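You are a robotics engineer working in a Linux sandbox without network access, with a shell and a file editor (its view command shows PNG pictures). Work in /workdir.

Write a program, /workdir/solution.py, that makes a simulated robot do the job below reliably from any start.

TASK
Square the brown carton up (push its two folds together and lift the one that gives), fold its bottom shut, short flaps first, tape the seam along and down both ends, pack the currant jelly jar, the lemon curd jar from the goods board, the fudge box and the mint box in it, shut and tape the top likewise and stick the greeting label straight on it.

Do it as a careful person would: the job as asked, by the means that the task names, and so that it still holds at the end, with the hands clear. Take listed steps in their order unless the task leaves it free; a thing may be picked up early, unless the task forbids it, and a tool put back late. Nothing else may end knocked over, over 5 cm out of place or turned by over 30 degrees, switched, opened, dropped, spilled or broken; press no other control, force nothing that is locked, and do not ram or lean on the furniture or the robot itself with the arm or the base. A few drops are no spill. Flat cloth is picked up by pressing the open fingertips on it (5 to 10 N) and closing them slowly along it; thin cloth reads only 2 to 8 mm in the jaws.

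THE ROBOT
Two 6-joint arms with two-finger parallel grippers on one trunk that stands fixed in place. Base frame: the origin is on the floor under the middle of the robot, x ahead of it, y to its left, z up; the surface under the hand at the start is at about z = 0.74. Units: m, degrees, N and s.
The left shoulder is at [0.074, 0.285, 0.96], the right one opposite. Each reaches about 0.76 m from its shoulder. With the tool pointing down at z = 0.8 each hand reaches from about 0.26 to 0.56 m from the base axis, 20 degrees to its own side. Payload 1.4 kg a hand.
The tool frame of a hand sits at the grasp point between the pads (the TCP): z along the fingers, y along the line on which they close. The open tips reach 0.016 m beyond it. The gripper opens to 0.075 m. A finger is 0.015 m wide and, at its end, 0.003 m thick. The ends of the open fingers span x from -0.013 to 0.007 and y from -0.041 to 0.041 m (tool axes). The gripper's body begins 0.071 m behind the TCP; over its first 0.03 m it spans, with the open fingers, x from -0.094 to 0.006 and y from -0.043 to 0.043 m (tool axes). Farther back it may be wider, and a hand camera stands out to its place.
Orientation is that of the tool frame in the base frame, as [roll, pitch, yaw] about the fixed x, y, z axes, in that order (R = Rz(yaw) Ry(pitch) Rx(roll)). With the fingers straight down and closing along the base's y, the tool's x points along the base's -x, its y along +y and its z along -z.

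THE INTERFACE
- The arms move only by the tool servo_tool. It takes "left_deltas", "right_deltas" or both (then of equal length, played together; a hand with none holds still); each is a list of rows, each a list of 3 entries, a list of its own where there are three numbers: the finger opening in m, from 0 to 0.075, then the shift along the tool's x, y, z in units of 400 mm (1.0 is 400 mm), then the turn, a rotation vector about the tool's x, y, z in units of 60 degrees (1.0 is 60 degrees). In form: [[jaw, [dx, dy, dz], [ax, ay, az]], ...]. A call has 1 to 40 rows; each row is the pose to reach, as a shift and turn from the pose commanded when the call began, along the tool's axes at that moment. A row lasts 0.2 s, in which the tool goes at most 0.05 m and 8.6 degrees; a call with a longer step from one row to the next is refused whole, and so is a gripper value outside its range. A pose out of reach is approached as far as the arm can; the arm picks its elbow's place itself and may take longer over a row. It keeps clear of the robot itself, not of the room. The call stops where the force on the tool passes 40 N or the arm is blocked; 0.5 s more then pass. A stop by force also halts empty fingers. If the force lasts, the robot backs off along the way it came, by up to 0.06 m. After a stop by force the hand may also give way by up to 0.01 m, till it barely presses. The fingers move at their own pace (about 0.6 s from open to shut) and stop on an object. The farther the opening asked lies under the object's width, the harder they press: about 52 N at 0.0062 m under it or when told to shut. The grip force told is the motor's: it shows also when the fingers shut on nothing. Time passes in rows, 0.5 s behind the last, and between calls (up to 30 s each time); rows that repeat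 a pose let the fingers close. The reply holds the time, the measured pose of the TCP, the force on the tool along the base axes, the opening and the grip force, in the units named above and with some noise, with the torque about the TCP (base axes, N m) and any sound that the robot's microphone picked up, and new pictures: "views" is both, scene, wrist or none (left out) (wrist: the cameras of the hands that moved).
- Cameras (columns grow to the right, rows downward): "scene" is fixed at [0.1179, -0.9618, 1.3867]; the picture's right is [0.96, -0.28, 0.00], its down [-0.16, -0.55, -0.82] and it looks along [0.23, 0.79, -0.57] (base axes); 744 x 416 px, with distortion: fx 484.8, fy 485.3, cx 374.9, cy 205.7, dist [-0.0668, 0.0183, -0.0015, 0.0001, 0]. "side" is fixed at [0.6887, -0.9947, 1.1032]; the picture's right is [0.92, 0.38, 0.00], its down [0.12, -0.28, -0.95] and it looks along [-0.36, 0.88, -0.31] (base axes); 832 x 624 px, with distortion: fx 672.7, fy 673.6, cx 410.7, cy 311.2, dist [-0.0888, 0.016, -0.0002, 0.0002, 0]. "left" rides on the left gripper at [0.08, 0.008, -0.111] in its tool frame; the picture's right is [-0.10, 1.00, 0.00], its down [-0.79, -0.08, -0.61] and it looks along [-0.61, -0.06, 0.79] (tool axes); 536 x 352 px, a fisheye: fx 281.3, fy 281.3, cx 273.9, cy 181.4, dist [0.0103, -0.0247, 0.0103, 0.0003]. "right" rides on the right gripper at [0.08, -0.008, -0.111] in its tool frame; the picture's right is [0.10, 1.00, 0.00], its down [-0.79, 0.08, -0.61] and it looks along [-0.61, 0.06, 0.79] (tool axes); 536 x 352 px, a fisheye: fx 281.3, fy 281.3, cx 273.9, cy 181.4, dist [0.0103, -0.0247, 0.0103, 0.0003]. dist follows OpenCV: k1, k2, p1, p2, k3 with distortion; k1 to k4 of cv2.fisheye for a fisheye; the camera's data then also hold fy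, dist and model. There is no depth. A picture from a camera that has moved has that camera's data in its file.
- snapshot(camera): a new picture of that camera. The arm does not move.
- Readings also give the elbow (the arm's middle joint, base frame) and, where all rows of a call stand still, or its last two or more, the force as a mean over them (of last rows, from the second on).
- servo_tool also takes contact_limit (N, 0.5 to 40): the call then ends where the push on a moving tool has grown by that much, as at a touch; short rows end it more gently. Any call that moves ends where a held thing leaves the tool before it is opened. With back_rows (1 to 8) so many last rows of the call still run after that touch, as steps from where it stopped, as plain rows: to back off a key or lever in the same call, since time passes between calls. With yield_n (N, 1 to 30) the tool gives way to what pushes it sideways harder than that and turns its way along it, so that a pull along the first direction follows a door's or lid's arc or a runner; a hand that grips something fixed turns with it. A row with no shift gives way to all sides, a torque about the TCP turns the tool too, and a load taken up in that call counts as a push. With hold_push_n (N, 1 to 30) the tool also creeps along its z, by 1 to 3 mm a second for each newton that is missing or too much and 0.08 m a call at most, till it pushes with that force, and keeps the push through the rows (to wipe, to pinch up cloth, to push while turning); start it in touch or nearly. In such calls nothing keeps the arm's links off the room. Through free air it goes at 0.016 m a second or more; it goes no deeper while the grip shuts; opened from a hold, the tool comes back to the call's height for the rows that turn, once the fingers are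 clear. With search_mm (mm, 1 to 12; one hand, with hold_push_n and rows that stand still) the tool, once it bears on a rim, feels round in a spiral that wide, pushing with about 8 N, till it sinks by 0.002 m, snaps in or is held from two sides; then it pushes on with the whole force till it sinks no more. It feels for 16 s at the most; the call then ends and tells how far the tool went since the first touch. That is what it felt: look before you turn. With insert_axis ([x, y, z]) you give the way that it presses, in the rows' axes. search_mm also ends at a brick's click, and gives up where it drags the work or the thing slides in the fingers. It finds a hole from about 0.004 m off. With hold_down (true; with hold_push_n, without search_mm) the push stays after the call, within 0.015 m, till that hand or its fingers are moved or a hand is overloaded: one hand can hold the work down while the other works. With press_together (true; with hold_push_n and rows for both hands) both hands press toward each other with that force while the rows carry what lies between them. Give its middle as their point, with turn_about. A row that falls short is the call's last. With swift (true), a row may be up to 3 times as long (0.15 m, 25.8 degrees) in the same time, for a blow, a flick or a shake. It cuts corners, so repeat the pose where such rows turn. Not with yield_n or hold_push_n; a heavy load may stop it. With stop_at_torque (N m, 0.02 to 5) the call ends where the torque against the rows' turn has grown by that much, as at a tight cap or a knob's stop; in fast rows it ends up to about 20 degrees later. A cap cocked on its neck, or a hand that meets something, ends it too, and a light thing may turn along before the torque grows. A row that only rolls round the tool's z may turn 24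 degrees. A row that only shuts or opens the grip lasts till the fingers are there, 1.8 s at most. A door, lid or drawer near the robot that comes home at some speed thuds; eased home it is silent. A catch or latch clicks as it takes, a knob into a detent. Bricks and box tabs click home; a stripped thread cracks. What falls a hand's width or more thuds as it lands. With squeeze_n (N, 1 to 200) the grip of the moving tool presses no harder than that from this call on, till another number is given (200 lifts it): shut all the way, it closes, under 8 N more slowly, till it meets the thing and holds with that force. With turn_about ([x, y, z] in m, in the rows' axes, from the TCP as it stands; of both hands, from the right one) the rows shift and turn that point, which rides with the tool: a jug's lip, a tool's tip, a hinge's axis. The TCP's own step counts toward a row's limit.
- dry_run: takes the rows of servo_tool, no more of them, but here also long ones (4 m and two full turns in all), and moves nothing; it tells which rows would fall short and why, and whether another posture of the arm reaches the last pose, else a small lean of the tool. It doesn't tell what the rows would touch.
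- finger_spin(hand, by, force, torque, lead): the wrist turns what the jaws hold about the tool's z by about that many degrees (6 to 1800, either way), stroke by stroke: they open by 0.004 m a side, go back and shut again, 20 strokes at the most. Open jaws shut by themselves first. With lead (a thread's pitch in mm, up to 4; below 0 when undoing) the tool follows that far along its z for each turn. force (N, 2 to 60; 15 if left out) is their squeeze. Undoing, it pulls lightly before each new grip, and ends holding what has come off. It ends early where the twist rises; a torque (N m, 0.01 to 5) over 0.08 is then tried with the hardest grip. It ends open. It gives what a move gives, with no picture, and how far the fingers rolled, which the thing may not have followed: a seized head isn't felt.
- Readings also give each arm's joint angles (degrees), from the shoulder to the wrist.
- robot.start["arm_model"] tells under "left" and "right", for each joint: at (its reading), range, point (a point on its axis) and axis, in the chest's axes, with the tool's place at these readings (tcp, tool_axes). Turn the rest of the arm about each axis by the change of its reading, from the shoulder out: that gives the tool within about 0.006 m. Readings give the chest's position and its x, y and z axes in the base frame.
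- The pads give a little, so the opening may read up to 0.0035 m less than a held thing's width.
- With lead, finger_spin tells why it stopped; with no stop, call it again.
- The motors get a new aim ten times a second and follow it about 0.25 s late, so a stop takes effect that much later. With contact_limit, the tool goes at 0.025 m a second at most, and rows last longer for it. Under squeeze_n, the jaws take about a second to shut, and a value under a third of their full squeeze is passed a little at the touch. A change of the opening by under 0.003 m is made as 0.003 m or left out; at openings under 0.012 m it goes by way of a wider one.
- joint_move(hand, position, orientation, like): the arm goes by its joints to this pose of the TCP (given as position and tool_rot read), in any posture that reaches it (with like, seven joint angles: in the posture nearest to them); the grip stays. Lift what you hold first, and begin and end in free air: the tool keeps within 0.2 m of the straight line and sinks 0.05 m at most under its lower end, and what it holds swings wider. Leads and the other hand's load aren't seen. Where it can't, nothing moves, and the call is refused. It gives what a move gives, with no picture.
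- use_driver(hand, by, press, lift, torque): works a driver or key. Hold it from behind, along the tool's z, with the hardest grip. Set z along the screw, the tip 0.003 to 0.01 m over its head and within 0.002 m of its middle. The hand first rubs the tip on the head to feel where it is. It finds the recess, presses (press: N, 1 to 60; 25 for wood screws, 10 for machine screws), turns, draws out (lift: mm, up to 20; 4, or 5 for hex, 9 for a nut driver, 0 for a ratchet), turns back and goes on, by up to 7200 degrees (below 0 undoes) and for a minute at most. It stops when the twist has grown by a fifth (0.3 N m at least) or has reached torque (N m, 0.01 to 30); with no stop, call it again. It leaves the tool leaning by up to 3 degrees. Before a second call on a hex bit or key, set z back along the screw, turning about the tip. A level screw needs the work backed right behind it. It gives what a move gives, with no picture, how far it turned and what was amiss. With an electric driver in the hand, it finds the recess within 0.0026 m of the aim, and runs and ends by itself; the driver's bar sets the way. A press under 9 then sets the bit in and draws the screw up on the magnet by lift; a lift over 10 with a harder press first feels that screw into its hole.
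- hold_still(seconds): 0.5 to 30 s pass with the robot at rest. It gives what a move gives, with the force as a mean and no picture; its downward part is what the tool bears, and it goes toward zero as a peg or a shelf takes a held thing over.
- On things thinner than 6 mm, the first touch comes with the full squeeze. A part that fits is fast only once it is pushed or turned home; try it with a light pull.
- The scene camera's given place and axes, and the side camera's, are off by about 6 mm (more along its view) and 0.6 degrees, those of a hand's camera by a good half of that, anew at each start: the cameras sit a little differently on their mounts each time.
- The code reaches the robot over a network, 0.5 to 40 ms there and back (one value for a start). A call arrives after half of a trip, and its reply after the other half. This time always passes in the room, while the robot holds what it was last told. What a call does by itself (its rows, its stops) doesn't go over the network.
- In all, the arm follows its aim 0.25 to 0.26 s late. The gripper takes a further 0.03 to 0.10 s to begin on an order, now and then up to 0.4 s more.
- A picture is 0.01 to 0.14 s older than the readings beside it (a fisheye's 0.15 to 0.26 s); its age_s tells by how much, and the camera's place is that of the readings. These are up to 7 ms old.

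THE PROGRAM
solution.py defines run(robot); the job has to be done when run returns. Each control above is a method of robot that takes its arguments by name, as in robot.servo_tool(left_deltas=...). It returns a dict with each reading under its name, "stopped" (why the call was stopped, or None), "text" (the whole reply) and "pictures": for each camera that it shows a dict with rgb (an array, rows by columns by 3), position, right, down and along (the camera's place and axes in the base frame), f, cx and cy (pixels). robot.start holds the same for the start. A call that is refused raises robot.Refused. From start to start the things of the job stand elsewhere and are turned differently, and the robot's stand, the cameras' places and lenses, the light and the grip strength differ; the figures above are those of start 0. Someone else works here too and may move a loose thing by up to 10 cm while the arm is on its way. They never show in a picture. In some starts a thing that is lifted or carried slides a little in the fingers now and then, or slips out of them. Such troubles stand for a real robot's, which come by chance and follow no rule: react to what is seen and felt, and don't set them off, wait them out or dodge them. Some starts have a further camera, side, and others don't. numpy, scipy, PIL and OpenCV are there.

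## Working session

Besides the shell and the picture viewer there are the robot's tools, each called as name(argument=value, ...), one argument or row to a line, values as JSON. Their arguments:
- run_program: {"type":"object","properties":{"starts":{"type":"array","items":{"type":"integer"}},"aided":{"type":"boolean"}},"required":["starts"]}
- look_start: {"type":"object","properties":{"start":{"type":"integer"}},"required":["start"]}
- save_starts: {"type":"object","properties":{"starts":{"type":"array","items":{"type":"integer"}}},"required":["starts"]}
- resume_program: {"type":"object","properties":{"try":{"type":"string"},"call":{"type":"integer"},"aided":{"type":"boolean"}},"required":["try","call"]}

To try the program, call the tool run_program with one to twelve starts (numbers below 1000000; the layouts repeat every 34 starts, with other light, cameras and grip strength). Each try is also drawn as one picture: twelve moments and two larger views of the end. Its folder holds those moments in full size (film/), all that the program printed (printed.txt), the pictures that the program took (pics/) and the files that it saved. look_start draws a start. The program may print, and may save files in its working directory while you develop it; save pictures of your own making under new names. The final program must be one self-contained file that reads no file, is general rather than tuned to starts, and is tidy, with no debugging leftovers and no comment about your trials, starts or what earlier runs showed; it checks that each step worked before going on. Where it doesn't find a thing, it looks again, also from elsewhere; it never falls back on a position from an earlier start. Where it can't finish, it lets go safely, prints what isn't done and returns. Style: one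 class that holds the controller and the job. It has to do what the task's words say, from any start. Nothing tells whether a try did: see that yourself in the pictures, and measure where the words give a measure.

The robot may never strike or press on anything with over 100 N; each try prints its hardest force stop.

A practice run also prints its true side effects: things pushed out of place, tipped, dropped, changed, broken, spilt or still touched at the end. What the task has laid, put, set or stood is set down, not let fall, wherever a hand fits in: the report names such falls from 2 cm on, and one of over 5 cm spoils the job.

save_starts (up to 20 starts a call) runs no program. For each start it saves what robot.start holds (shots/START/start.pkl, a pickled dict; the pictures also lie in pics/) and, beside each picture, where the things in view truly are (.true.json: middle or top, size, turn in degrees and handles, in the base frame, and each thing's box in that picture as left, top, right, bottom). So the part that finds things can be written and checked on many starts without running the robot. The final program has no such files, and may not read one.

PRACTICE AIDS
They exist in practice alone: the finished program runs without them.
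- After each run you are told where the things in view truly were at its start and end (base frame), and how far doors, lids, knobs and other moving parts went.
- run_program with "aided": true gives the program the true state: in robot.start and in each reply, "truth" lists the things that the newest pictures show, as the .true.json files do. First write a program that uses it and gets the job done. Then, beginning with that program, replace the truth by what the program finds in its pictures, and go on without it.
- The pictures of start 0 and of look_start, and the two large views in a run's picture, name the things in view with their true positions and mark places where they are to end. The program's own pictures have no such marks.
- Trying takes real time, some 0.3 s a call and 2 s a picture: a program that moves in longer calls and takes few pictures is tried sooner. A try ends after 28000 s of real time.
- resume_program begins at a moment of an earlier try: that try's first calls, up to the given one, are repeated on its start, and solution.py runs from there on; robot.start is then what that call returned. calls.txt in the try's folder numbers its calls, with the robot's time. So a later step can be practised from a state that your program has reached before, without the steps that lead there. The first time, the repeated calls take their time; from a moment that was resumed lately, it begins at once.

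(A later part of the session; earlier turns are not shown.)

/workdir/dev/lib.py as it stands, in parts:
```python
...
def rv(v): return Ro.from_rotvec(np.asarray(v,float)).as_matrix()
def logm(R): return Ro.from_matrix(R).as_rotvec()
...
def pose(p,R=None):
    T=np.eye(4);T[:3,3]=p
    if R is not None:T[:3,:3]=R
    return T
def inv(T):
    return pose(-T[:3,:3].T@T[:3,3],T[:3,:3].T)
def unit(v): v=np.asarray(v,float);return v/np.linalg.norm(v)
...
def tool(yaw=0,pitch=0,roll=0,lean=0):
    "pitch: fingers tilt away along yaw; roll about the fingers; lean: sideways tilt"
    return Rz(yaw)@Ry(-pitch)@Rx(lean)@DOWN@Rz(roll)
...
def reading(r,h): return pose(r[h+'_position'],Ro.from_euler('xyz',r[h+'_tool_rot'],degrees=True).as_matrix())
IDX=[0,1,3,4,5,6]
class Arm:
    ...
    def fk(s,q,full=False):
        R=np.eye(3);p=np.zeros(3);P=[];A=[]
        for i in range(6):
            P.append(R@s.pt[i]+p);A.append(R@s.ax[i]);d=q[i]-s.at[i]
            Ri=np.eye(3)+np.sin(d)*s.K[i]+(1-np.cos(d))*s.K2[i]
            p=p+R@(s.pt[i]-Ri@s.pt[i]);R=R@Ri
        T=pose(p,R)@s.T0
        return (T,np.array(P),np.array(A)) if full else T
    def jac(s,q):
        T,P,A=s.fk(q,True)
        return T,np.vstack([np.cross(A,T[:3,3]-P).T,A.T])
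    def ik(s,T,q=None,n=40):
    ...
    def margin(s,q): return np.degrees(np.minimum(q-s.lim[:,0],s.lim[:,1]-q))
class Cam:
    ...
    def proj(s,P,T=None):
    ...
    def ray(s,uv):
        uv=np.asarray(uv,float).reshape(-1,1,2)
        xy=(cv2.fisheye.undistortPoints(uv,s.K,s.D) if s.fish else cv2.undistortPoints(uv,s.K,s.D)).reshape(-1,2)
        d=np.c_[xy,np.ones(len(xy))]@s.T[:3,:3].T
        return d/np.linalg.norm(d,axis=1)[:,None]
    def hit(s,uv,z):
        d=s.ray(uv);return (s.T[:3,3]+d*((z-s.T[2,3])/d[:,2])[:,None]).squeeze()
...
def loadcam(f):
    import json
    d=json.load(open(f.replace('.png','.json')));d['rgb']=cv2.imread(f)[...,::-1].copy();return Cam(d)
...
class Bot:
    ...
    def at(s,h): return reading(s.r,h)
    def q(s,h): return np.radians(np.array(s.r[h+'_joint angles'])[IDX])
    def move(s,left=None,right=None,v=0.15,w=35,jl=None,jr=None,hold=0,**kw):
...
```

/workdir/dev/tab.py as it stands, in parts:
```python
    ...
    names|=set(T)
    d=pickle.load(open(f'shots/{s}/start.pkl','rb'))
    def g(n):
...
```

View /workdir/tmp/m1.png

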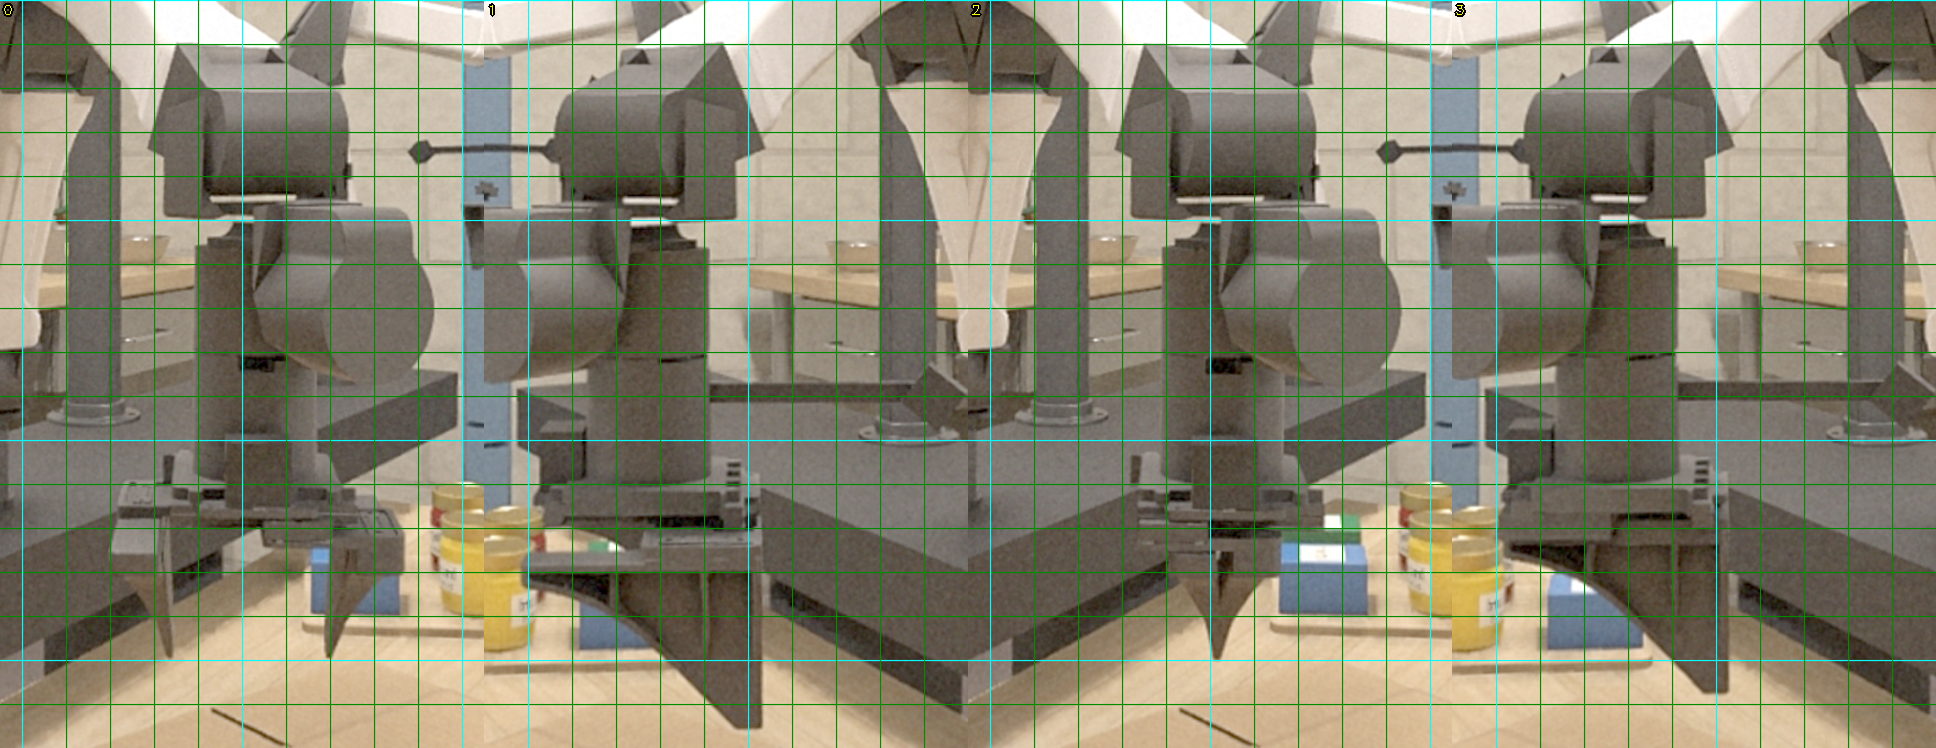

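```bash
cd /workdir
cat >> dev/lib.py <<'E'
def hand_balls(jaw):
    B=[];g=jaw/2
    for sy in(-1,1):
        for x,z,t in((0,.013,.003),(0,.005,.003),(-.008,.005,.003),(0,-.008,.004),(-.018,-.008,.004),(0,-.022,.005),(-.015,-.022,.005),(-.031,-.022,.005)):B.append((x,sy*(g+t*.5),z,t))
        for x in(-.003,-.025,-.047):B.append((x,sy*(g+.009),-.04,.009))
        for x in(-.004,-.024,-.044,-.064,-.084):
            B.append((x,sy*(g+.019),-.058,.010));B.append((x,sy*.033,-.071,.011))
    for x in(-.006,-.044,-.082):B.append((x,0,-.066,.014))
    B+=[(-.085,0,-.097,.015)]+[(-.044,0,z,.03) for z in(-.1,-.13,-.16)]+[(x,0,-.122,.008) for x in(0,.02,.04,.06)]+[(.087,0,-.12,.02)]
    return np.array(B)
def balls(a,q,jaw):
    T,P,A=a.fk(q,True);H=hand_balls(jaw)
    c6=T[:3,3]+T[:3,:3]@[-.044,0,-.1662];o=unit(P[4]-c6)
    L=[(*(c6+o*.045),.036),(*(c6+o*.068),.034),(*P[3],.045),(*((P[3]+c6)/2),.034)]
    n=np.cross(A[2],unit(P[3]-P[2]))
    for t in(0,.2,.4,.6,.8):L.append((*(P[2]+(P[3]-P[2])*t-n*0.0),.05))
    for t in(.25,.5,.75):L.append((*(P[1]+(P[2]-P[1])*t),.04))
    return np.vstack([np.c_[H[:,:3]@T[:3,:3].T+T[:3,3],H[:,3]],L])
def jpath(a,q0,q1,step=6):
    n=max(1,int(np.ceil(np.degrees(np.abs(q1-q0)).sum()/step/1.5)))
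    return [q0+(q1-q0)*(i+1)/n for i in range(n)]
E
cat > solution.py <<'E'
import sys;sys.path.insert(0,'/workdir/dev')
from lib import *
def run(robot):
    b=Bot(robot);rng=np.random.default_rng(1);log=[]
    for h in b.arm: log.append((h,robot.start,robot.start['pictures'][h]))
    seq={}
    for h,sg in(('left',1),('right',-1)):
        a=b.arm[h];q=b.q(h);seq[h]=[]
        while len(seq[h])<24:
            p=[rng.uniform(.25,.55),sg*rng.uniform(.1,.4),rng.uniform(.87,1.05)]
            az=np.degrees(np.arctan2(p[1]-sg*.3,p[0]-.06))
            T=pose(p,tool(az+rng.uniform(-30,30),rng.uniform(-5,75),rng.uniform(-100,100),rng.uniform(-30,30)))
            q1,e=a.ik(T,q)
            if e>1e-3 or a.margin(q1).min()<8 or np.degrees(np.abs(q1-q)).max()>100:continue
            cam=T@b.X[h]
            if cam[2,2]>-.45 or cam[0,2]<-.15:continue
            Q=jpath(a,q,q1);ok=True
            for k in Q:
                B=balls(a,k,0)
                ok&=(B[:,2]-B[:,3]).min()>.85 and (B[:,0]+B[:,3]).max()<.65 and ((B[:,1]*sg-B[:,3]).min()>.02 or not seq[h]) and ((B[:-5,0]-B[:-5,3])[B[:-5,2]<1.0]>.15).all()
            if not ok:continue
            seq[h].append((q,q1));q=q1
    for (l0,l1),(r0,r1) in zip(seq['left'],seq['right']):
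        n=max(len(jpath(None,l0,l1)),len(jpath(None,r0,r1)))
        ok=b.move([b.arm['left'].fk(l0+(l1-l0)*(i+1)/n) for i in range(n)],[b.arm['right'].fk(r0+(r1-r0)*(i+1)/n) for i in range(n)],v=.24,w=42,jl=.075,jr=.075,hold=3,views='wrist')
        for h in b.arm:log.append((h,{k:v for k,v in b.r.items() if k!='pictures'}|{'cmd':b.cmd[h]},b.r['pictures'][h]))
    pickle.dump(log,open('calib.pkl','wb'))
E
```

```text
(no output)
```

run_program(
  starts=[3,12],
)

```text
start 3: the program ran to its end; ended at 126 s after 24 calls; force stops 0; side effects: none; picture: runs/009_start3/film.png
truly, at the start (base frame, m): brown carton middle [0.469, -0.156, 0.742], turned -86.0 degrees; currant jelly jar middle [0.5, 0.061, 0.784], turned 170.0 degrees; brown carton inside top [0.425, -0.159, 0.818], turned -86.0 degrees; lemon curd jar middle [0.411, 0.077, 0.784], turned 170.0 degrees; fudge box middle [0.516, 0.155, 0.769], turned 170.0 degrees; mint box middle [0.427, 0.17, 0.769], turned 170.0 degrees; greeting label middle [0.71, 0.081, 0.815], turned -79.0 degrees; brown carton left bottom flap middle [0.382, -0.132, 0.748], turned to 0.0 degrees (shut 90.0, open 0.0); brown carton front bottom flap middle [0.38, -0.162, 0.742], turned to 0.0 degrees (shut 90.0, open 0.0); brown carton left wall middle [0.467, -0.126, 0.748], turned to 2.0 degrees (shut 90.0, open 0.0); brown carton back bottom flap middle [0.391, -0.312, 0.751], turned to 0.0 degrees (shut 90.0, open 0.0); brown carton right bottom flap middle [0.397, -0.341, 0.744], turned to -0.0 degrees (shut 90.0, open 0.0); brown carton left top flap middle [0.552, -0.12, 0.748], turned to 0.0 degrees (shut 90.0, open 0.0); goods board middle [0.463, 0.115, 0.744], turned 170.0 degrees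; brown carton back wall middle [0.479, -0.305, 0.751], turned to 178.0 degrees (shut 90.0, open 0.0); brown carton front top flap middle [0.558, -0.15, 0.742], turned to 0.0 degrees (shut 90.0, open 0.0)
truly, at the end (base frame, m): currant jelly jar middle [0.5, 0.061, 0.784], turned 170.0 degrees; brown carton inside top [0.425, -0.159, 0.818], turned -86.0 degrees; lemon curd jar middle [0.411, 0.077, 0.784], turned 170.0 degrees; fudge box middle [0.516, 0.155, 0.769], turned 170.0 degrees; mint box middle [0.427, 0.17, 0.769], turned 170.0 degrees; greeting label middle [0.71, 0.081, 0.815], turned -79.0 degrees; brown carton back wall middle [0.479, -0.305, 0.751], turned to 178.0 degrees (shut 90.0, open 0.0); brown carton back top flap middle [0.568, -0.299, 0.751], turned to 0.0 degrees (shut 90.0, open 0.0); brown carton front top flap middle [0.558, -0.15, 0.742], turned to 0.0 degrees (shut 90.0, open 0.0); brown carton left top flap middle [0.552, -0.12, 0.748], turned to 0.0 degrees (shut 90.0, open 0.0); brown carton left wall middle [0.467, -0.126, 0.748], turned to 2.0 degrees (shut 90.0, open 0.0); brown carton right top flap middle [0.566, -0.33, 0.744], turned to -0.0 degrees (shut 90.0, open 0.0); brown carton right wall middle [0.482, -0.336, 0.744], turned to 2.0 degrees (shut 90.0, open 0.0); brown carton back bottom flap middle [0.391, -0.312, 0.751], turned to 0.0 degrees (shut 90.0, open 0.0); brown carton front bottom flap middle [0.38, -0.162, 0.742], turned to 0.0 degrees (shut 90.0, open 0.0); brown carton left bottom flap middle [0.382, -0.132, 0.748], turned to 0.0 degrees (shut 90.0, open 0.0)
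truly, parts that move: brown carton left bottom flap turns from 90 (shut) to 0 (open) degrees: 0 at the start, 0 to 0 on the way, 0 at the end; brown carton front bottom flap turns from 90 (shut) to 0 (open) degrees: 0 at the start, 0 to 0 on the way, 0 at the end; brown carton left wall turns from 90 (shut) to 0 (open) degrees: 2 at the start, 2 to 2 on the way, 2 at the end; brown carton back bottom flap turns from 90 (shut) to 0 (open) degrees: 0 at the start, 0 to 0 on the way, 0 at the end; brown carton right bottom flap turns from 90 (shut) to 0 (open) degrees: -0 at the start, -0 to -0 on the way, -0 at the end; brown carton left top flap turns from 90 (shut) to 0 (open) degrees: 0 at the start, 0 to 0 on the way, 0 at the end; brown carton back wall turns from 90 (shut) to 0 (open) degrees: 178 at the start, 178 to 178 on the way, 178 at the end; brown carton front top flap turns from 90 (shut) to 0 (open) degrees: 0 at the start, 0 to 0 on the way, 0 at the end

start 12: the program ran to its end; ended at 125 s after 24 calls; force stops 0; side effects: none; picture: runs/009_start12/film.png
truly, at the start (base frame, m): brown carton middle [0.466, -0.235, 0.742], turned -72.0 degrees; currant jelly jar middle [0.42, -0.006, 0.784], turned 138.0 degrees; brown carton inside top [0.424, -0.249, 0.818], turned -72.0 degrees; lemon curd jar middle [0.353, 0.054, 0.784], turned 138.0 degrees; fudge box middle [0.483, 0.064, 0.769], turned 138.0 degrees; mint box middle [0.416, 0.125, 0.769], turned 138.0 degrees; greeting label middle [0.666, 0.025, 0.815], turned -86.0 degrees; goods board middle [0.418, 0.059, 0.744], turned 138.0 degrees; brown carton left bottom flap middle [0.376, -0.233, 0.748], turned to 0.0 degrees (shut 90.0, open 0.0); brown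 carton front bottom flap middle [0.382, -0.263, 0.742], turned to 0.0 degrees (shut 90.0, open 0.0); brown carton left wall middle [0.457, -0.206, 0.748], turned to 2.0 degrees (shut 90.0, open 0.0); brown carton left top flap middle [0.537, -0.179, 0.748], turned to 0.0 degrees (shut 90.0, open 0.0); brown carton back bottom flap middle [0.429, -0.405, 0.751], turned to 0.0 degrees (shut 90.0, open 0.0); brown carton front top flap middle [0.55, -0.206, 0.742], turned to 0.0 degrees (shut 90.0, open 0.0); brown carton right bottom flap middle [0.443, -0.432, 0.744], turned to -0.0 degrees (shut 90.0, open 0.0); brown carton back wall middle [0.514, -0.377, 0.751], turned to 178.0 degrees (shut 90.0, open 0.0)
truly, at the end (base frame, m): brown carton middle [0.466, -0.235, 0.742], turned -72.0 degrees; currant jelly jar middle [0.42, -0.006, 0.784], turned 138.0 degrees; brown carton inside top [0.424, -0.249, 0.818], turned -72.0 degrees; lemon curd jar middle [0.353, 0.054, 0.784], turned 138.0 degrees; fudge box middle [0.483, 0.064, 0.769], turned 138.0 degrees; mint box middle [0.416, 0.125, 0.769], turned 138.0 degrees; greeting label middle [0.666, 0.025, 0.815], turned -86.0 degrees; brown carton front top flap middle [0.55, -0.206, 0.742], turned to 0.0 degrees (shut 90.0, open 0.0); brown carton left top flap middle [0.537, -0.179, 0.748], turned to 0.0 degrees (shut 90.0, open 0.0); brown carton left wall middle [0.457, -0.206, 0.748], turned to 2.0 degrees (shut 90.0, open 0.0); brown carton back wall middle [0.514, -0.377, 0.751], turned to 178.0 degrees (shut 90.0, open 0.0); brown carton back top flap middle [0.598, -0.349, 0.751], turned to 0.0 degrees (shut 90.0, open 0.0); brown carton left bottom flap middle [0.376, -0.233, 0.748], turned to 0.0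 degrees (shut 90.0, open 0.0); brown carton front bottom flap middle [0.382, -0.263, 0.742], turned to 0.0 degrees (shut 90.0, open 0.0); brown carton right top flap middle [0.604, -0.378, 0.744], turned to -0.0 degrees (shut 90.0, open 0.0); brown carton right wall middle [0.523, -0.406, 0.744], turned to 2.0 degrees (shut 90.0, open 0.0)
truly, parts that move: brown carton left bottom flap turns from 90 (shut) to 0 (open) degrees: 0 at the start, 0 to 0 on the way, 0 at the end; brown carton front bottom flap turns from 90 (shut) to 0 (open) degrees: 0 at the start, 0 to 0 on the way, 0 at the end; brown carton left wall turns from 90 (shut) to 0 (open) degrees: 2 at the start, 2 to 2 on the way, 2 at the end; brown carton left top flap turns from 90 (shut) to 0 (open) degrees: 0 at the start, 0 to 0 on the way, 0 at the end; brown carton back bottom flap turns from 90 (shut) to 0 (open) degrees: 0 at the start, 0 to 0 on the way, 0 at the end; brown carton front top flap turns from 90 (shut) to 0 (open) degrees: 0 at the start, 0 to 0 on the way, 0 at the end; brown carton right bottom flap turns from 90 (shut) to 0 (open) degrees: -0 at the start, -0 to -0 on the way, -0 at the end; brown carton back wall turns from 90 (shut) to 0 (open) degrees: 178 at the start, 178 to 178 on the way, 178 at the end
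```

```bash
cd /workdir; cat > dev/ba.py <<'E'
import sys,time;sys.path.insert(0,'/workdir/dev')
from lib import *
from scipy.optimize import least_squares
from scipy.spatial import cKDTree
run=sys.argv[1];s=run.split('start')[1]
log=pickle.load(open(run+'/calib.pkl','rb'));st=pickle.load(open(f'shots/{s}/start.pkl','rb'))
cams=[Cam(l[2]) for l in log]+[Cam(st['pictures'][k]) for k in('scene','side')]
sift=cv2.SIFT_create(1200,contrastThreshold=.02)
G={h:np.std([cv2.GaussianBlur(cv2.cvtColor(l[2]['rgb'],cv2.COLOR_RGB2GRAY),(5,5),0) for l in log if l[0]==h],0) for h in('left','right')}
free={h:cv2.erode((G[h]>22).astype(np.uint8),np.ones((9,9))) for h in G}
def norm(g):
    g=np.log(g.astype(np.float32)+15);d=cv2.GaussianBlur(g,(0,0),.8)-cv2.GaussianBlur(g,(0,0),8);sd=np.sqrt(cv2.GaussianBlur(d*d,(0,0),12))+.01
    return np.clip(128+45*d/sd,0,255).astype(np.uint8)
F=[]
for i,c in enumerate(cams):
    m=free[log[i][0]] if i<len(log) else np.ones(c.rgb.shape[:2],np.uint8)
    g=cv2.cvtColor(c.rgb,cv2.COLOR_RGB2GRAY)
    k,d=sift.detectAndCompute(g,m);uv=np.array([p.pt for p in k])
    r=.0015;X,Y=np.meshgrid(np.arange(.15,1,r),np.arange(-.8,.5,r),indexing='ij');P=np.stack([X,Y,X*0+.745],-1)
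    U=c.proj(P).astype(np.float32);v=P-c.T[:3,3];dist=np.linalg.norm(v,axis=-1)
    mm=cv2.remap(m,U[...,0],U[...,1],0)*((v@c.T[:3,2])/dist>.4)*((-v[...,2]/dist>.45))
    t=norm(cv2.remap(g,U[...,0],U[...,1],cv2.INTER_LINEAR,borderMode=cv2.BORDER_REPLICATE))
    k2,d2=sift.detectAndCompute(t,cv2.erode(mm.astype(np.uint8),np.ones((9,9))))
    p2=np.array([p.pt for p in k2]).reshape(-1,2);W=np.c_[.15+p2[:,1]*r,-.8+p2[:,0]*r,np.full(len(p2),.745)]
    r2=(W-c.T[:3,3])@c.T[:3,:3]
    F.append((c.ray(uv)@c.T[:3,:3],d,r2/np.linalg.norm(r2,axis=1)[:,None],d2,W))
M=[];bf=cv2.BFMatcher()
for i in range(len(cams)):
  for j in range(i):
    for o in(0,2):
        if F[i][o+1] is None or F[j][o+1] is None or len(F[j][o+1])<3:continue
        for a,b in bf.knnMatch(F[i][o+1],F[j][o+1],k=2):
            if a.distance<.7*b.distance and (o==0 or np.linalg.norm(F[i][4][a.queryIdx]-F[j][4][a.trainIdx])<.09):M.append((i,j,o,*F[i][o][a.queryIdx],*F[j][o][a.trainIdx]))
M=np.array(M);print(len(M),(M[:,2]==2).sum());pickle.dump((M,[c.T for c in cams]),open(run+'/M.pkl','wb'))
E
time python3 dev/ba.py runs/009_start3; time python3 dev/ba.py runs/009_start12
cat > dev/ba2.py <<'E'
import sys,time;sys.path.insert(0,'/workdir/dev')
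from lib import *
from scipy.optimize import least_squares
import scipy.sparse as sp
run=sys.argv[1];s=run.split('start')[1]
log=pickle.load(open(run+'/calib.pkl','rb'));st=pickle.load(open(f'shots/{s}/start.pkl','rb'))
M,T0=pickle.load(open(run+'/M.pkl','rb'));T0=np.array(T0);n=len(T0)
def epi(T,M):
    i,j=M[:,0].astype(int),M[:,1].astype(int)
    a=np.einsum('nij,nj->ni',T[i,:3,:3],M[:,3:6]);b=np.einsum('nij,nj->ni',T[j,:3,:3],M[:,6:9]);t=T[j,:3,3]-T[i,:3,3]
    na,nb=np.cross(t,a),np.cross(t,b)
    return (na*b).sum(1)/np.sqrt((na*na).sum(1)+(nb*nb).sum(1)),a,b,t
def poses(x):
    x=x.reshape(n,6);T=T0.copy();T[:,:3,:3]=Ro.from_rotvec(x[:,3:]).as_matrix()@T0[:,:3,:3];T[:,:3,3]+=x[:,:3];return T
x=np.zeros(n*6);sig=np.tile([.012]*3+[.05]*3,n);sig[-12:]=np.tile([.006]*3+[.008]*3,2)
for sc in(.04,.03,.02,.015,.01,.007,.005,.003,.003,.002,.002,.0015,.0015,.0015):
    e,a,b,t=epi(poses(x),M);w=1/(1+(e/sc)**2)/sc*(np.abs(e)<5*sc)*.5
    i,j=M[:,0].astype(int),M[:,1].astype(int);J=np.zeros((len(M),12));T=poses(x)
    for k in range(6):
        for o,idx in((0,i),(6,j)):
            aa,bb,tt=a,b,t;d=np.eye(3)[k%3]*1e-5
            if k<3:tt=t+(d if o else -d)
            elif o:bb=b+np.cross(d,b)
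            else:aa=a+np.cross(d,a)
            na,nb=np.cross(tt,aa),np.cross(tt,bb);J[:,o+k]=((na*bb).sum(1)/np.sqrt((na*na).sum(1)+(nb*nb).sum(1))-e)/1e-5
    cols=np.c_[i[:,None]*6+np.arange(6),j[:,None]*6+np.arange(6)]
    A=sp.csr_matrix(((J*w[:,None]).ravel(),(np.repeat(np.arange(len(M)),12),cols.ravel())),shape=(len(M),n*6))
    H=(A.T@A).toarray()+np.diag(1/sig**2);x=x-np.linalg.solve(H,A.T@(e*w)+x/sig**2)
e=epi(poses(x),M)[0];inl=np.abs(e)<.004;print(inl.mean(),np.median(np.abs(e[inl])))
T=poses(x);pickle.dump((T,H),open(run+'/T.pkl','wb'))
cnt=np.bincount(M[inl,:2].astype(int).ravel(),minlength=n)
for k,l in enumerate(log):
    if l[0]!='right':continue
    X=inv(reading(l[1],l[0]))@T0[k];E=inv(reading(l[1],l[0]))@T[k]@inv(X)
    if k<34:print(k,cnt[k],np.array(l[1][l[0]+'_joint angles'])[IDX].round(),(E[:3,3]*1000).round(1),np.degrees(logm(E[:3,:3])).round(1))
print(x[-12:])
E
python3 dev/ba2.py runs/009_start3; python3 dev/ba2.py runs/009_start12
```

```text
46642 10875
36278 4523
0.5903691951460057 0.0005959483674077531
1 712 [41. 11. 82. 86. 90. 42.] [-4.4 -2.   3.2] [ 1.3  0.7 -6.4]
3 1373 [ 12.  13.  94.  68.  86. -35.] [-1.3  1.4  1.9] [-1.3  1.6 -6.3]
5 790 [ 21.  10. 120.  45. 126. -18.] [ 1.2 -2.  -1. ] [-1.   1.9 -7.7]
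7 853 [ -6.  19. 102.  36.  92. -60.] [-0.7  6.9  2. ] [-2.2  1.3 -6.5]
9 689 [-23.  -8. 135.  36.  71.  23.] [10.4 -1.5  3.5] [ 0.7  1.  -5.8]
11 1633 [-22.  18.  78.  70.  78.  57.] [ 6.6 -8.1  1.8] [ 2.1  0.5 -5.8]
13 1254 [10. 30. 78. 50. 90. 29.] [ 4.  -7.1  4. ] [ 1.2  1.3 -6.3]
15 911 [-12.  24. 115.  -1.  87.  74.] [  5.2 -15.    2. ] [ 2.2 -0.5 -6.5]
17 1368 [ 46.  -6. 103.  72. 112.  41.] [-3.2 -3.2  3.6] [ 1.5  1.  -7.2]
19 475 [ 19. -10. 123.  52.  68.  42.] [ 0.2 -2.2  6. ] [ 1.2  0.3 -6. ]
21 741 [ 15.  39.  75.  54.  81. -48.] [0.8 0.4 3.8] [-1.7  1.5 -6.2]
23 658 [-10.  21.  90.  79. 103.  50.] [ 8.8 -4.8  1.1] [ 1.   0.8 -6.9]
25 776 [ 2. 46. 63. 56. 54. 41.] [ 0.8 -8.8  5. ] [ 1.  -0.  -5.1]
27 780 [ 31. -12. 124.  47.  83. -28.] [-1.9 -2.6  2.8] [-0.6  1.9 -6. ]
29 1663 [-36. -19. 128.  38.  67.  45.] [11.3 -8.2  2.5] [ 1.4  0.3 -5.7]
31 689 [ -4.   3. 110.  63. 107.  75.] [ 6.7 -8.8  1.1] [ 1.8 -0.  -6.7]
33 1556 [ 31. -15. 108.  73. 111.  42.] [ 0.3 -2.   1.9] [ 1.4  0.9 -7.1]
[-0.0013  0.0008 -0.0094 -0.0026  0.012  -0.0178 -0.0029  0.0017  0.0015  0.0109  0.008  -0.0123]
0.504658470698495 0.0005731139361517064
1 562 [24.  4. 96. 80. 90. 24.] [ 5.4  1.2 -2. ] [-0.8  1.9 -0. ]
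3 1228 [ 13.  13.  95.  67.  86. -35.] [ 3.4  3.  -3.8] [-2.3  0.2 -0.2]
5 908 [ 20.   9. 120.  45. 126. -18.] [ 2.1  5.9 -0. ] [-2.2  1.3 -1.2]
7 1067 [ -6.  19. 102.  36.  92. -59.] [ 0.8  6.8 -2.1] [-2.5 -0.9 -0.4]
9 728 [-22.  -8. 135.  36.  71.  23.] [12.3  8.   0.7] [-1.9  2.   0.2]
11 1511 [-22.  19.  77.  70.  78.  57.] [15.  -1.9 -6.1] [-0.4  3.   0.2]
13 1081 [10. 30. 78. 50. 90. 29.] [ 7.2 -2.  -4.9] [-0.4  2.3 -0.2]
15 1005 [-12.  24. 115.  -1.  87.  74.] [13.3 -4.1 -2.7] [ 1.2  2.4 -0.3]
17 1075 [ 47.  -6. 103.  72. 112.  42.] [10.5 -1.7  3. ] [ 0.9  2.5 -1.2]
19 479 [ 19. -11. 123.  52.  68.  42.] [ 3.7 -1.6 -0.3] [-0.1  1.8 -0. ]
21 603 [ 15.  39.  74.  54.  82. -48.] [ 5.4 -1.4 -5. ] [-2.2 -0.  -0.1]
23 628 [-10.  21.  90.  79. 103.  50.] [14.7  7.8 -5.7] [-1.1  2.9 -0.4]
25 585 [ 2. 46. 64. 55. 53. 41.] [  2.6  -0.1 -10.5] [-0.8  1.6  0.7]
27 686 [ 31. -12. 124.  47.  83. -28.] [ 9.7 -1.3  1. ] [-1.6  1.1 -0.1]
29 1453 [-36. -19. 129.  38.  67.  45.] [19.9 -1.1 -0.9] [-1.1  2.7  0.6]
31 644 [ -4.   3. 111.  63. 107.  75.] [14.9  0.3 -4.2] [ 0.8  3.  -0.4]
33 1114 [ 31. -15. 108.  73. 111.  42.] [12.4  1.1  1.4] [ 0.4  2.4 -1. ]
[-0.0052  0.0005  0.0022 -0.0052 -0.0141 -0.0064 -0.0031  0.001   0.002   0.0047 -0.0007  0.0019]
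real	0m52.438s
user	1m10.226s
sys	0m3.945s

real	0m46.901s
user	1m13.883s
sys	0m3.536s
```

```bash
cd /workdir; cat > dev/ba3.py <<'E'
import sys,time;sys.path.insert(0,'/workdir/dev')
from lib import *
from scipy.optimize import least_squares
def grav(a,q):
    T,P,A=a.fk(q,True);c6=T[:3,3]+T[:3,:3]@[-.044,0,-.1662]
    ms=[(1.5,(P[1]+P[2])/2,1),(1.0,(P[2]+P[3])/2,2),(.45,(P[3]+c6)/2,3),(.37,c6,4),(.6,T[:3,3]+T[:3,:3]@[-.04,0,-.1],5)]
    return np.array([sum(A[j]@np.cross(p-P[j],[0,0,-9.81*m]) for m,p,k in ms if k>=j) for j in range(6)])
for run in sys.argv[1:]:
  s=run.split('start')[1]
  log=pickle.load(open(run+'/calib.pkl','rb'));st=pickle.load(open(f'shots/{s}/start.pkl','rb'))
  T,H=pickle.load(open(run+'/T.pkl','rb'));n=len(log);arm={h:Arm(st,h) for h in('left','right')}
  X={h:inv(reading(st,h))@Cam(st['pictures'][h]).T for h in arm}
  Q=[np.radians(np.array(l[1][l[0]+'_joint angles'])[IDX]) for l in log];G=[grav(arm[l[0]],q) for l,q in zip(log,Q)]
  RD=[reading(l[1],l[0]) for l in log]
  if run==sys.argv[1]:
    print('fk err',np.max([np.linalg.norm(arm[l[0]].fk(q)[:3,3]-r[:3,3]) for l,q,r in zip(log,Q,RD)]))
    DQ=np.array([np.degrees(arm[l[0]].ik(l[1]['cmd'],q)[0]-arm[l[0]].ik(r,q)[0]) for l,q,r in list(zip(log,Q,RD))[2:]]);print('cmd-meas deg mean',DQ.mean(0),'sd',DQ.std(0),'max',np.abs(DQ).max(0));print('grav',np.mean(G,0),np.std(G,0))
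  DIR=[np.sign(Q[k]-Q[k-2]) if k>1 else np.zeros(6) for k in range(n)]
  Hc=H[:n*6,:n*6]-H[:n*6,n*6:]@np.linalg.solve(H[n*6:,n*6:],H[n*6:,:n*6])
  C=np.linalg.inv(Hc)+np.diag(np.tile([.001]*3+[.003]*3,n)**2);W=np.linalg.cholesky(np.linalg.inv(C)).T
  for name,use in(('off',[1,0,0,0]),('off+sag',[1,1,0,0]),('off+sag+playg',[1,1,1,0]),('all',[1,1,1,1])):
    def err(x):
        E=[]
        for k,l in enumerate(log):
            h=l[0];p=x[:30] if h=='left' else x[30:];a=arm[h]
            dq=p[:6]+use[1]*p[12:18]*G[k]+use[2]*p[18:24]*np.tanh(G[k]/.1)+use[3]*p[24:30]*DIR[k]
            M=a.fk(Q[k]+dq)@inv(a.fk(Q[k]))@RD[k]@X[h]@pose(p[6:9],rv(p[9:12]))
            E.append(np.r_[T[k][:3,3]-M[:3,3],logm(T[k][:3,:3]@M[:3,:3].T)])
        return np.array(E)
    sig=np.tile(np.r_[[.02,.02,.02,.04,.04,.07],[.003]*3,[.005]*3,[.002,.002,.002,.02,.02,.02],[.01]*12],2)
    r=least_squares(lambda x:np.r_[W@err(x).ravel(),x/sig],np.zeros(60),x_scale=sig,max_nfev=4);E=err(r.x);E-=np.median(E,0)
    print(s,name,round(r.cost),'mm',(np.median(np.abs(E[:,:3]),0)*1480).round(1),'deg',np.degrees(np.median(np.abs(E[:,3:]),0)*1.48).round(2))
  for p in(r.x[:30],r.x[30:]):print(' off',np.degrees(p[:6]).round(2),'cam',(p[6:9]*1000).round(1),np.degrees(p[9:12]).round(2),'\n   sag',np.degrees(p[12:18]).round(2),'playg',np.degrees(p[18:24]).round(2),'dir',np.degrees(p[24:30]).round(2))
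E
time python3 dev/ba3.py runs/009_start3 runs/009_start12
```

```text
fk err 0.0007321639160075298
cmd-meas deg mean [-0.0014  0.0381 -0.0888 -0.0355 -0.0146 -0.044 ] sd [0.2107 0.5333 0.4946 0.4014 0.3751 0.3526] max [0.4899 0.9095 0.9172 0.6919 0.6963 0.7257]
grav [ 0.      6.083   4.836   0.2775 -0.0005 -0.0005] [0.     2.5765 0.2889 0.2688 0.1116 0.0082]
3 off 337 mm [7.1 7.1 2.3] deg [0.19 0.19 0.19]
3 off+sag 316 mm [6.9 6.9 1.8] deg [0.09 0.14 0.2 ]
3 off+sag+playg 309 mm [6.7 7.1 1.9] deg [0.08 0.11 0.22]
3 all 284 mm [6.8 6.4 1.7] deg [0.09 0.14 0.11]
 off [ 1.58 -0.06  0.32 -4.19 -1.71 -2.28] cam [ 4.   0.1 -3.3] [ 0.19  0.08 -0.02] 
   sag [ 0.    0.06 -0.08  0.22  0.02  0.01] playg [ 0.   -0.08  0.08  0.17  0.2   0.03] dir [-0.11 -0.07 -0.03 -0.02 -0.03 -0.02]
 off [-1.37  0.49  0.26  0.62  0.74 -6.9 ] cam [ 1.3 -0.8  0.4] [-0.4   0.27  0.13] 
   sag [ 0.    0.04  0.04  0.08 -0.22  0.31] playg [0.   0.12 0.06 0.16 0.14 0.76] dir [-0.14 -0.06  0.02  0.07 -0.04  0.02]
12 off 231 mm [2.1 1.  5.2] deg [0.14 0.18 0.19]
12 off+sag 194 mm [2.2 1.1 5.5] deg [0.08 0.12 0.18]
12 off+sag+playg 186 mm [2.1 1.  5.2] deg [0.09 0.1  0.16]
12 all 157 mm [2.1 0.9 5.5] deg [0.08 0.15 0.06]
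 off [ 0.88  0.1  -0.59  2.28  1.81  3.57] cam [ 1.3  0.8 -4.4] [0.08 0.2  0.11] 
   sag [-0.    0.02  0.1   0.44  0.44 -0.07] playg [-0.    0.24 -0.15  0.09  0.11 -0.18] dir [-0.14 -0.1  -0.09 -0.05 -0.02 -0.02]
 off [-1.03 -0.01  0.43  2.06 -2.47 -1.14] cam [ 0.6  1.1 -9.7] [ 0.14  0.01 -0.01] 
   sag [0.   0.04 0.04 0.54 0.15 0.08] playg [ 0.   -0.    0.11  0.18  0.16  0.2 ] dir [-0.15 -0.09 -0.07  0.01 -0.03  0.01]
real	0m40.422s
user	0m42.664s
sys	0m0.148s
```

```bash
cd /workdir
python3 - <<'E'
import sys;sys.path.insert(0,'/workdir/dev')
from lib import *
for s in('3','12'):
  log=pickle.load(open(f'runs/009_start{s}/calib.pkl','rb'));st=pickle.load(open(f'shots/{s}/start.pkl','rb'))
  for h in('left','right'):
    a=Arm(st,h);L=[l for l in log if l[0]==h];D=[];TA=[];S=[]
    for p,l in zip(L,L[1:]):
        q=np.radians(np.array(l[1][h+'_joint angles'])[IDX]);q0=np.radians(np.array(p[1][h+'_joint angles'])[IDX])
        D.append(a.ik(l[1]['cmd'],q)[0]-a.ik(reading(l[1],h),q)[0]);S.append(np.sign(q-q0))
        TA.append(a.jac(q)[1].T@np.r_[l[1].get(h+'_mean force',l[1][h+'_ft_force']),l[1][h+'_torque']])
    D,TA,S=map(np.array,(D,TA,S));print(s,h,'lag',np.degrees(np.median(D*S,0)).round(2),'sd',np.degrees((D*S).std(0)).round(2),'kp',np.array([np.polyfit(D[:,j],TA[:,j],1)[0] for j in range(6)]).round(1))
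# robot plate geometry
c=loadcam('shots/0/pics/000_scene.png');d=loadcam('shots/0/pics/000_side.png')
def tri(u,v):
    A=0;b=0
    for k,w in((c,u),(d,v)):
        r=k.ray(w)[0];P=np.eye(3)-np.outer(r,r);A=A+P;b=b+P@k.T[:3,3]
    return np.linalg.solve(A,b)
print(tri((308,300),(128,331)),tri((312,326),(130,377)),tri((139,332),(37,298)))
print('board',tri((577,336),(503,546)),tri((705,193),(744,263)),tri((552,86),(739,187)),c.hit((474,198),.74),c.hit((665,313),.74))
E
```

```text
3 left lag [0.17 0.4  0.47 0.34 0.24 0.31] sd [0.11 0.2  0.34 0.21 0.19 0.22] kp [-42.8  22.8 -99.3  23.5   4.9  -5.5]
3 right lag [0.15 0.59 0.45 0.38 0.37 0.24] sd [0.13 0.18 0.25 0.26 0.16 0.18] kp [   0.2   21.7 -103.4   45.2   -3.    -2.6]
12 left lag [0.14 0.41 0.39 0.32 0.33 0.34] sd [0.12 0.26 0.23 0.18 0.18 0.19] kp [ -47.4   13.7 -112.6   58.7   -2.    -8.3]
12 right lag [0.24 0.43 0.37 0.3  0.26 0.35] sd [0.13 0.25 0.3  0.28 0.19 0.18] kp [  0.8  23.4 -94.9  44.7  -1.6  -5.5]
[ 0.1596 -0.4826  0.8761] [ 0.1605 -0.4883  0.8258] [-0.074  -0.4298  0.8546]
board [ 0.586  -0.556   0.7621] [ 0.729  -0.5573  1.0117] [ 0.7496 -0.1371  1.0105] [ 0.618  -0.1102  0.74  ] [ 0.7869 -0.5473  0.74  ]
```

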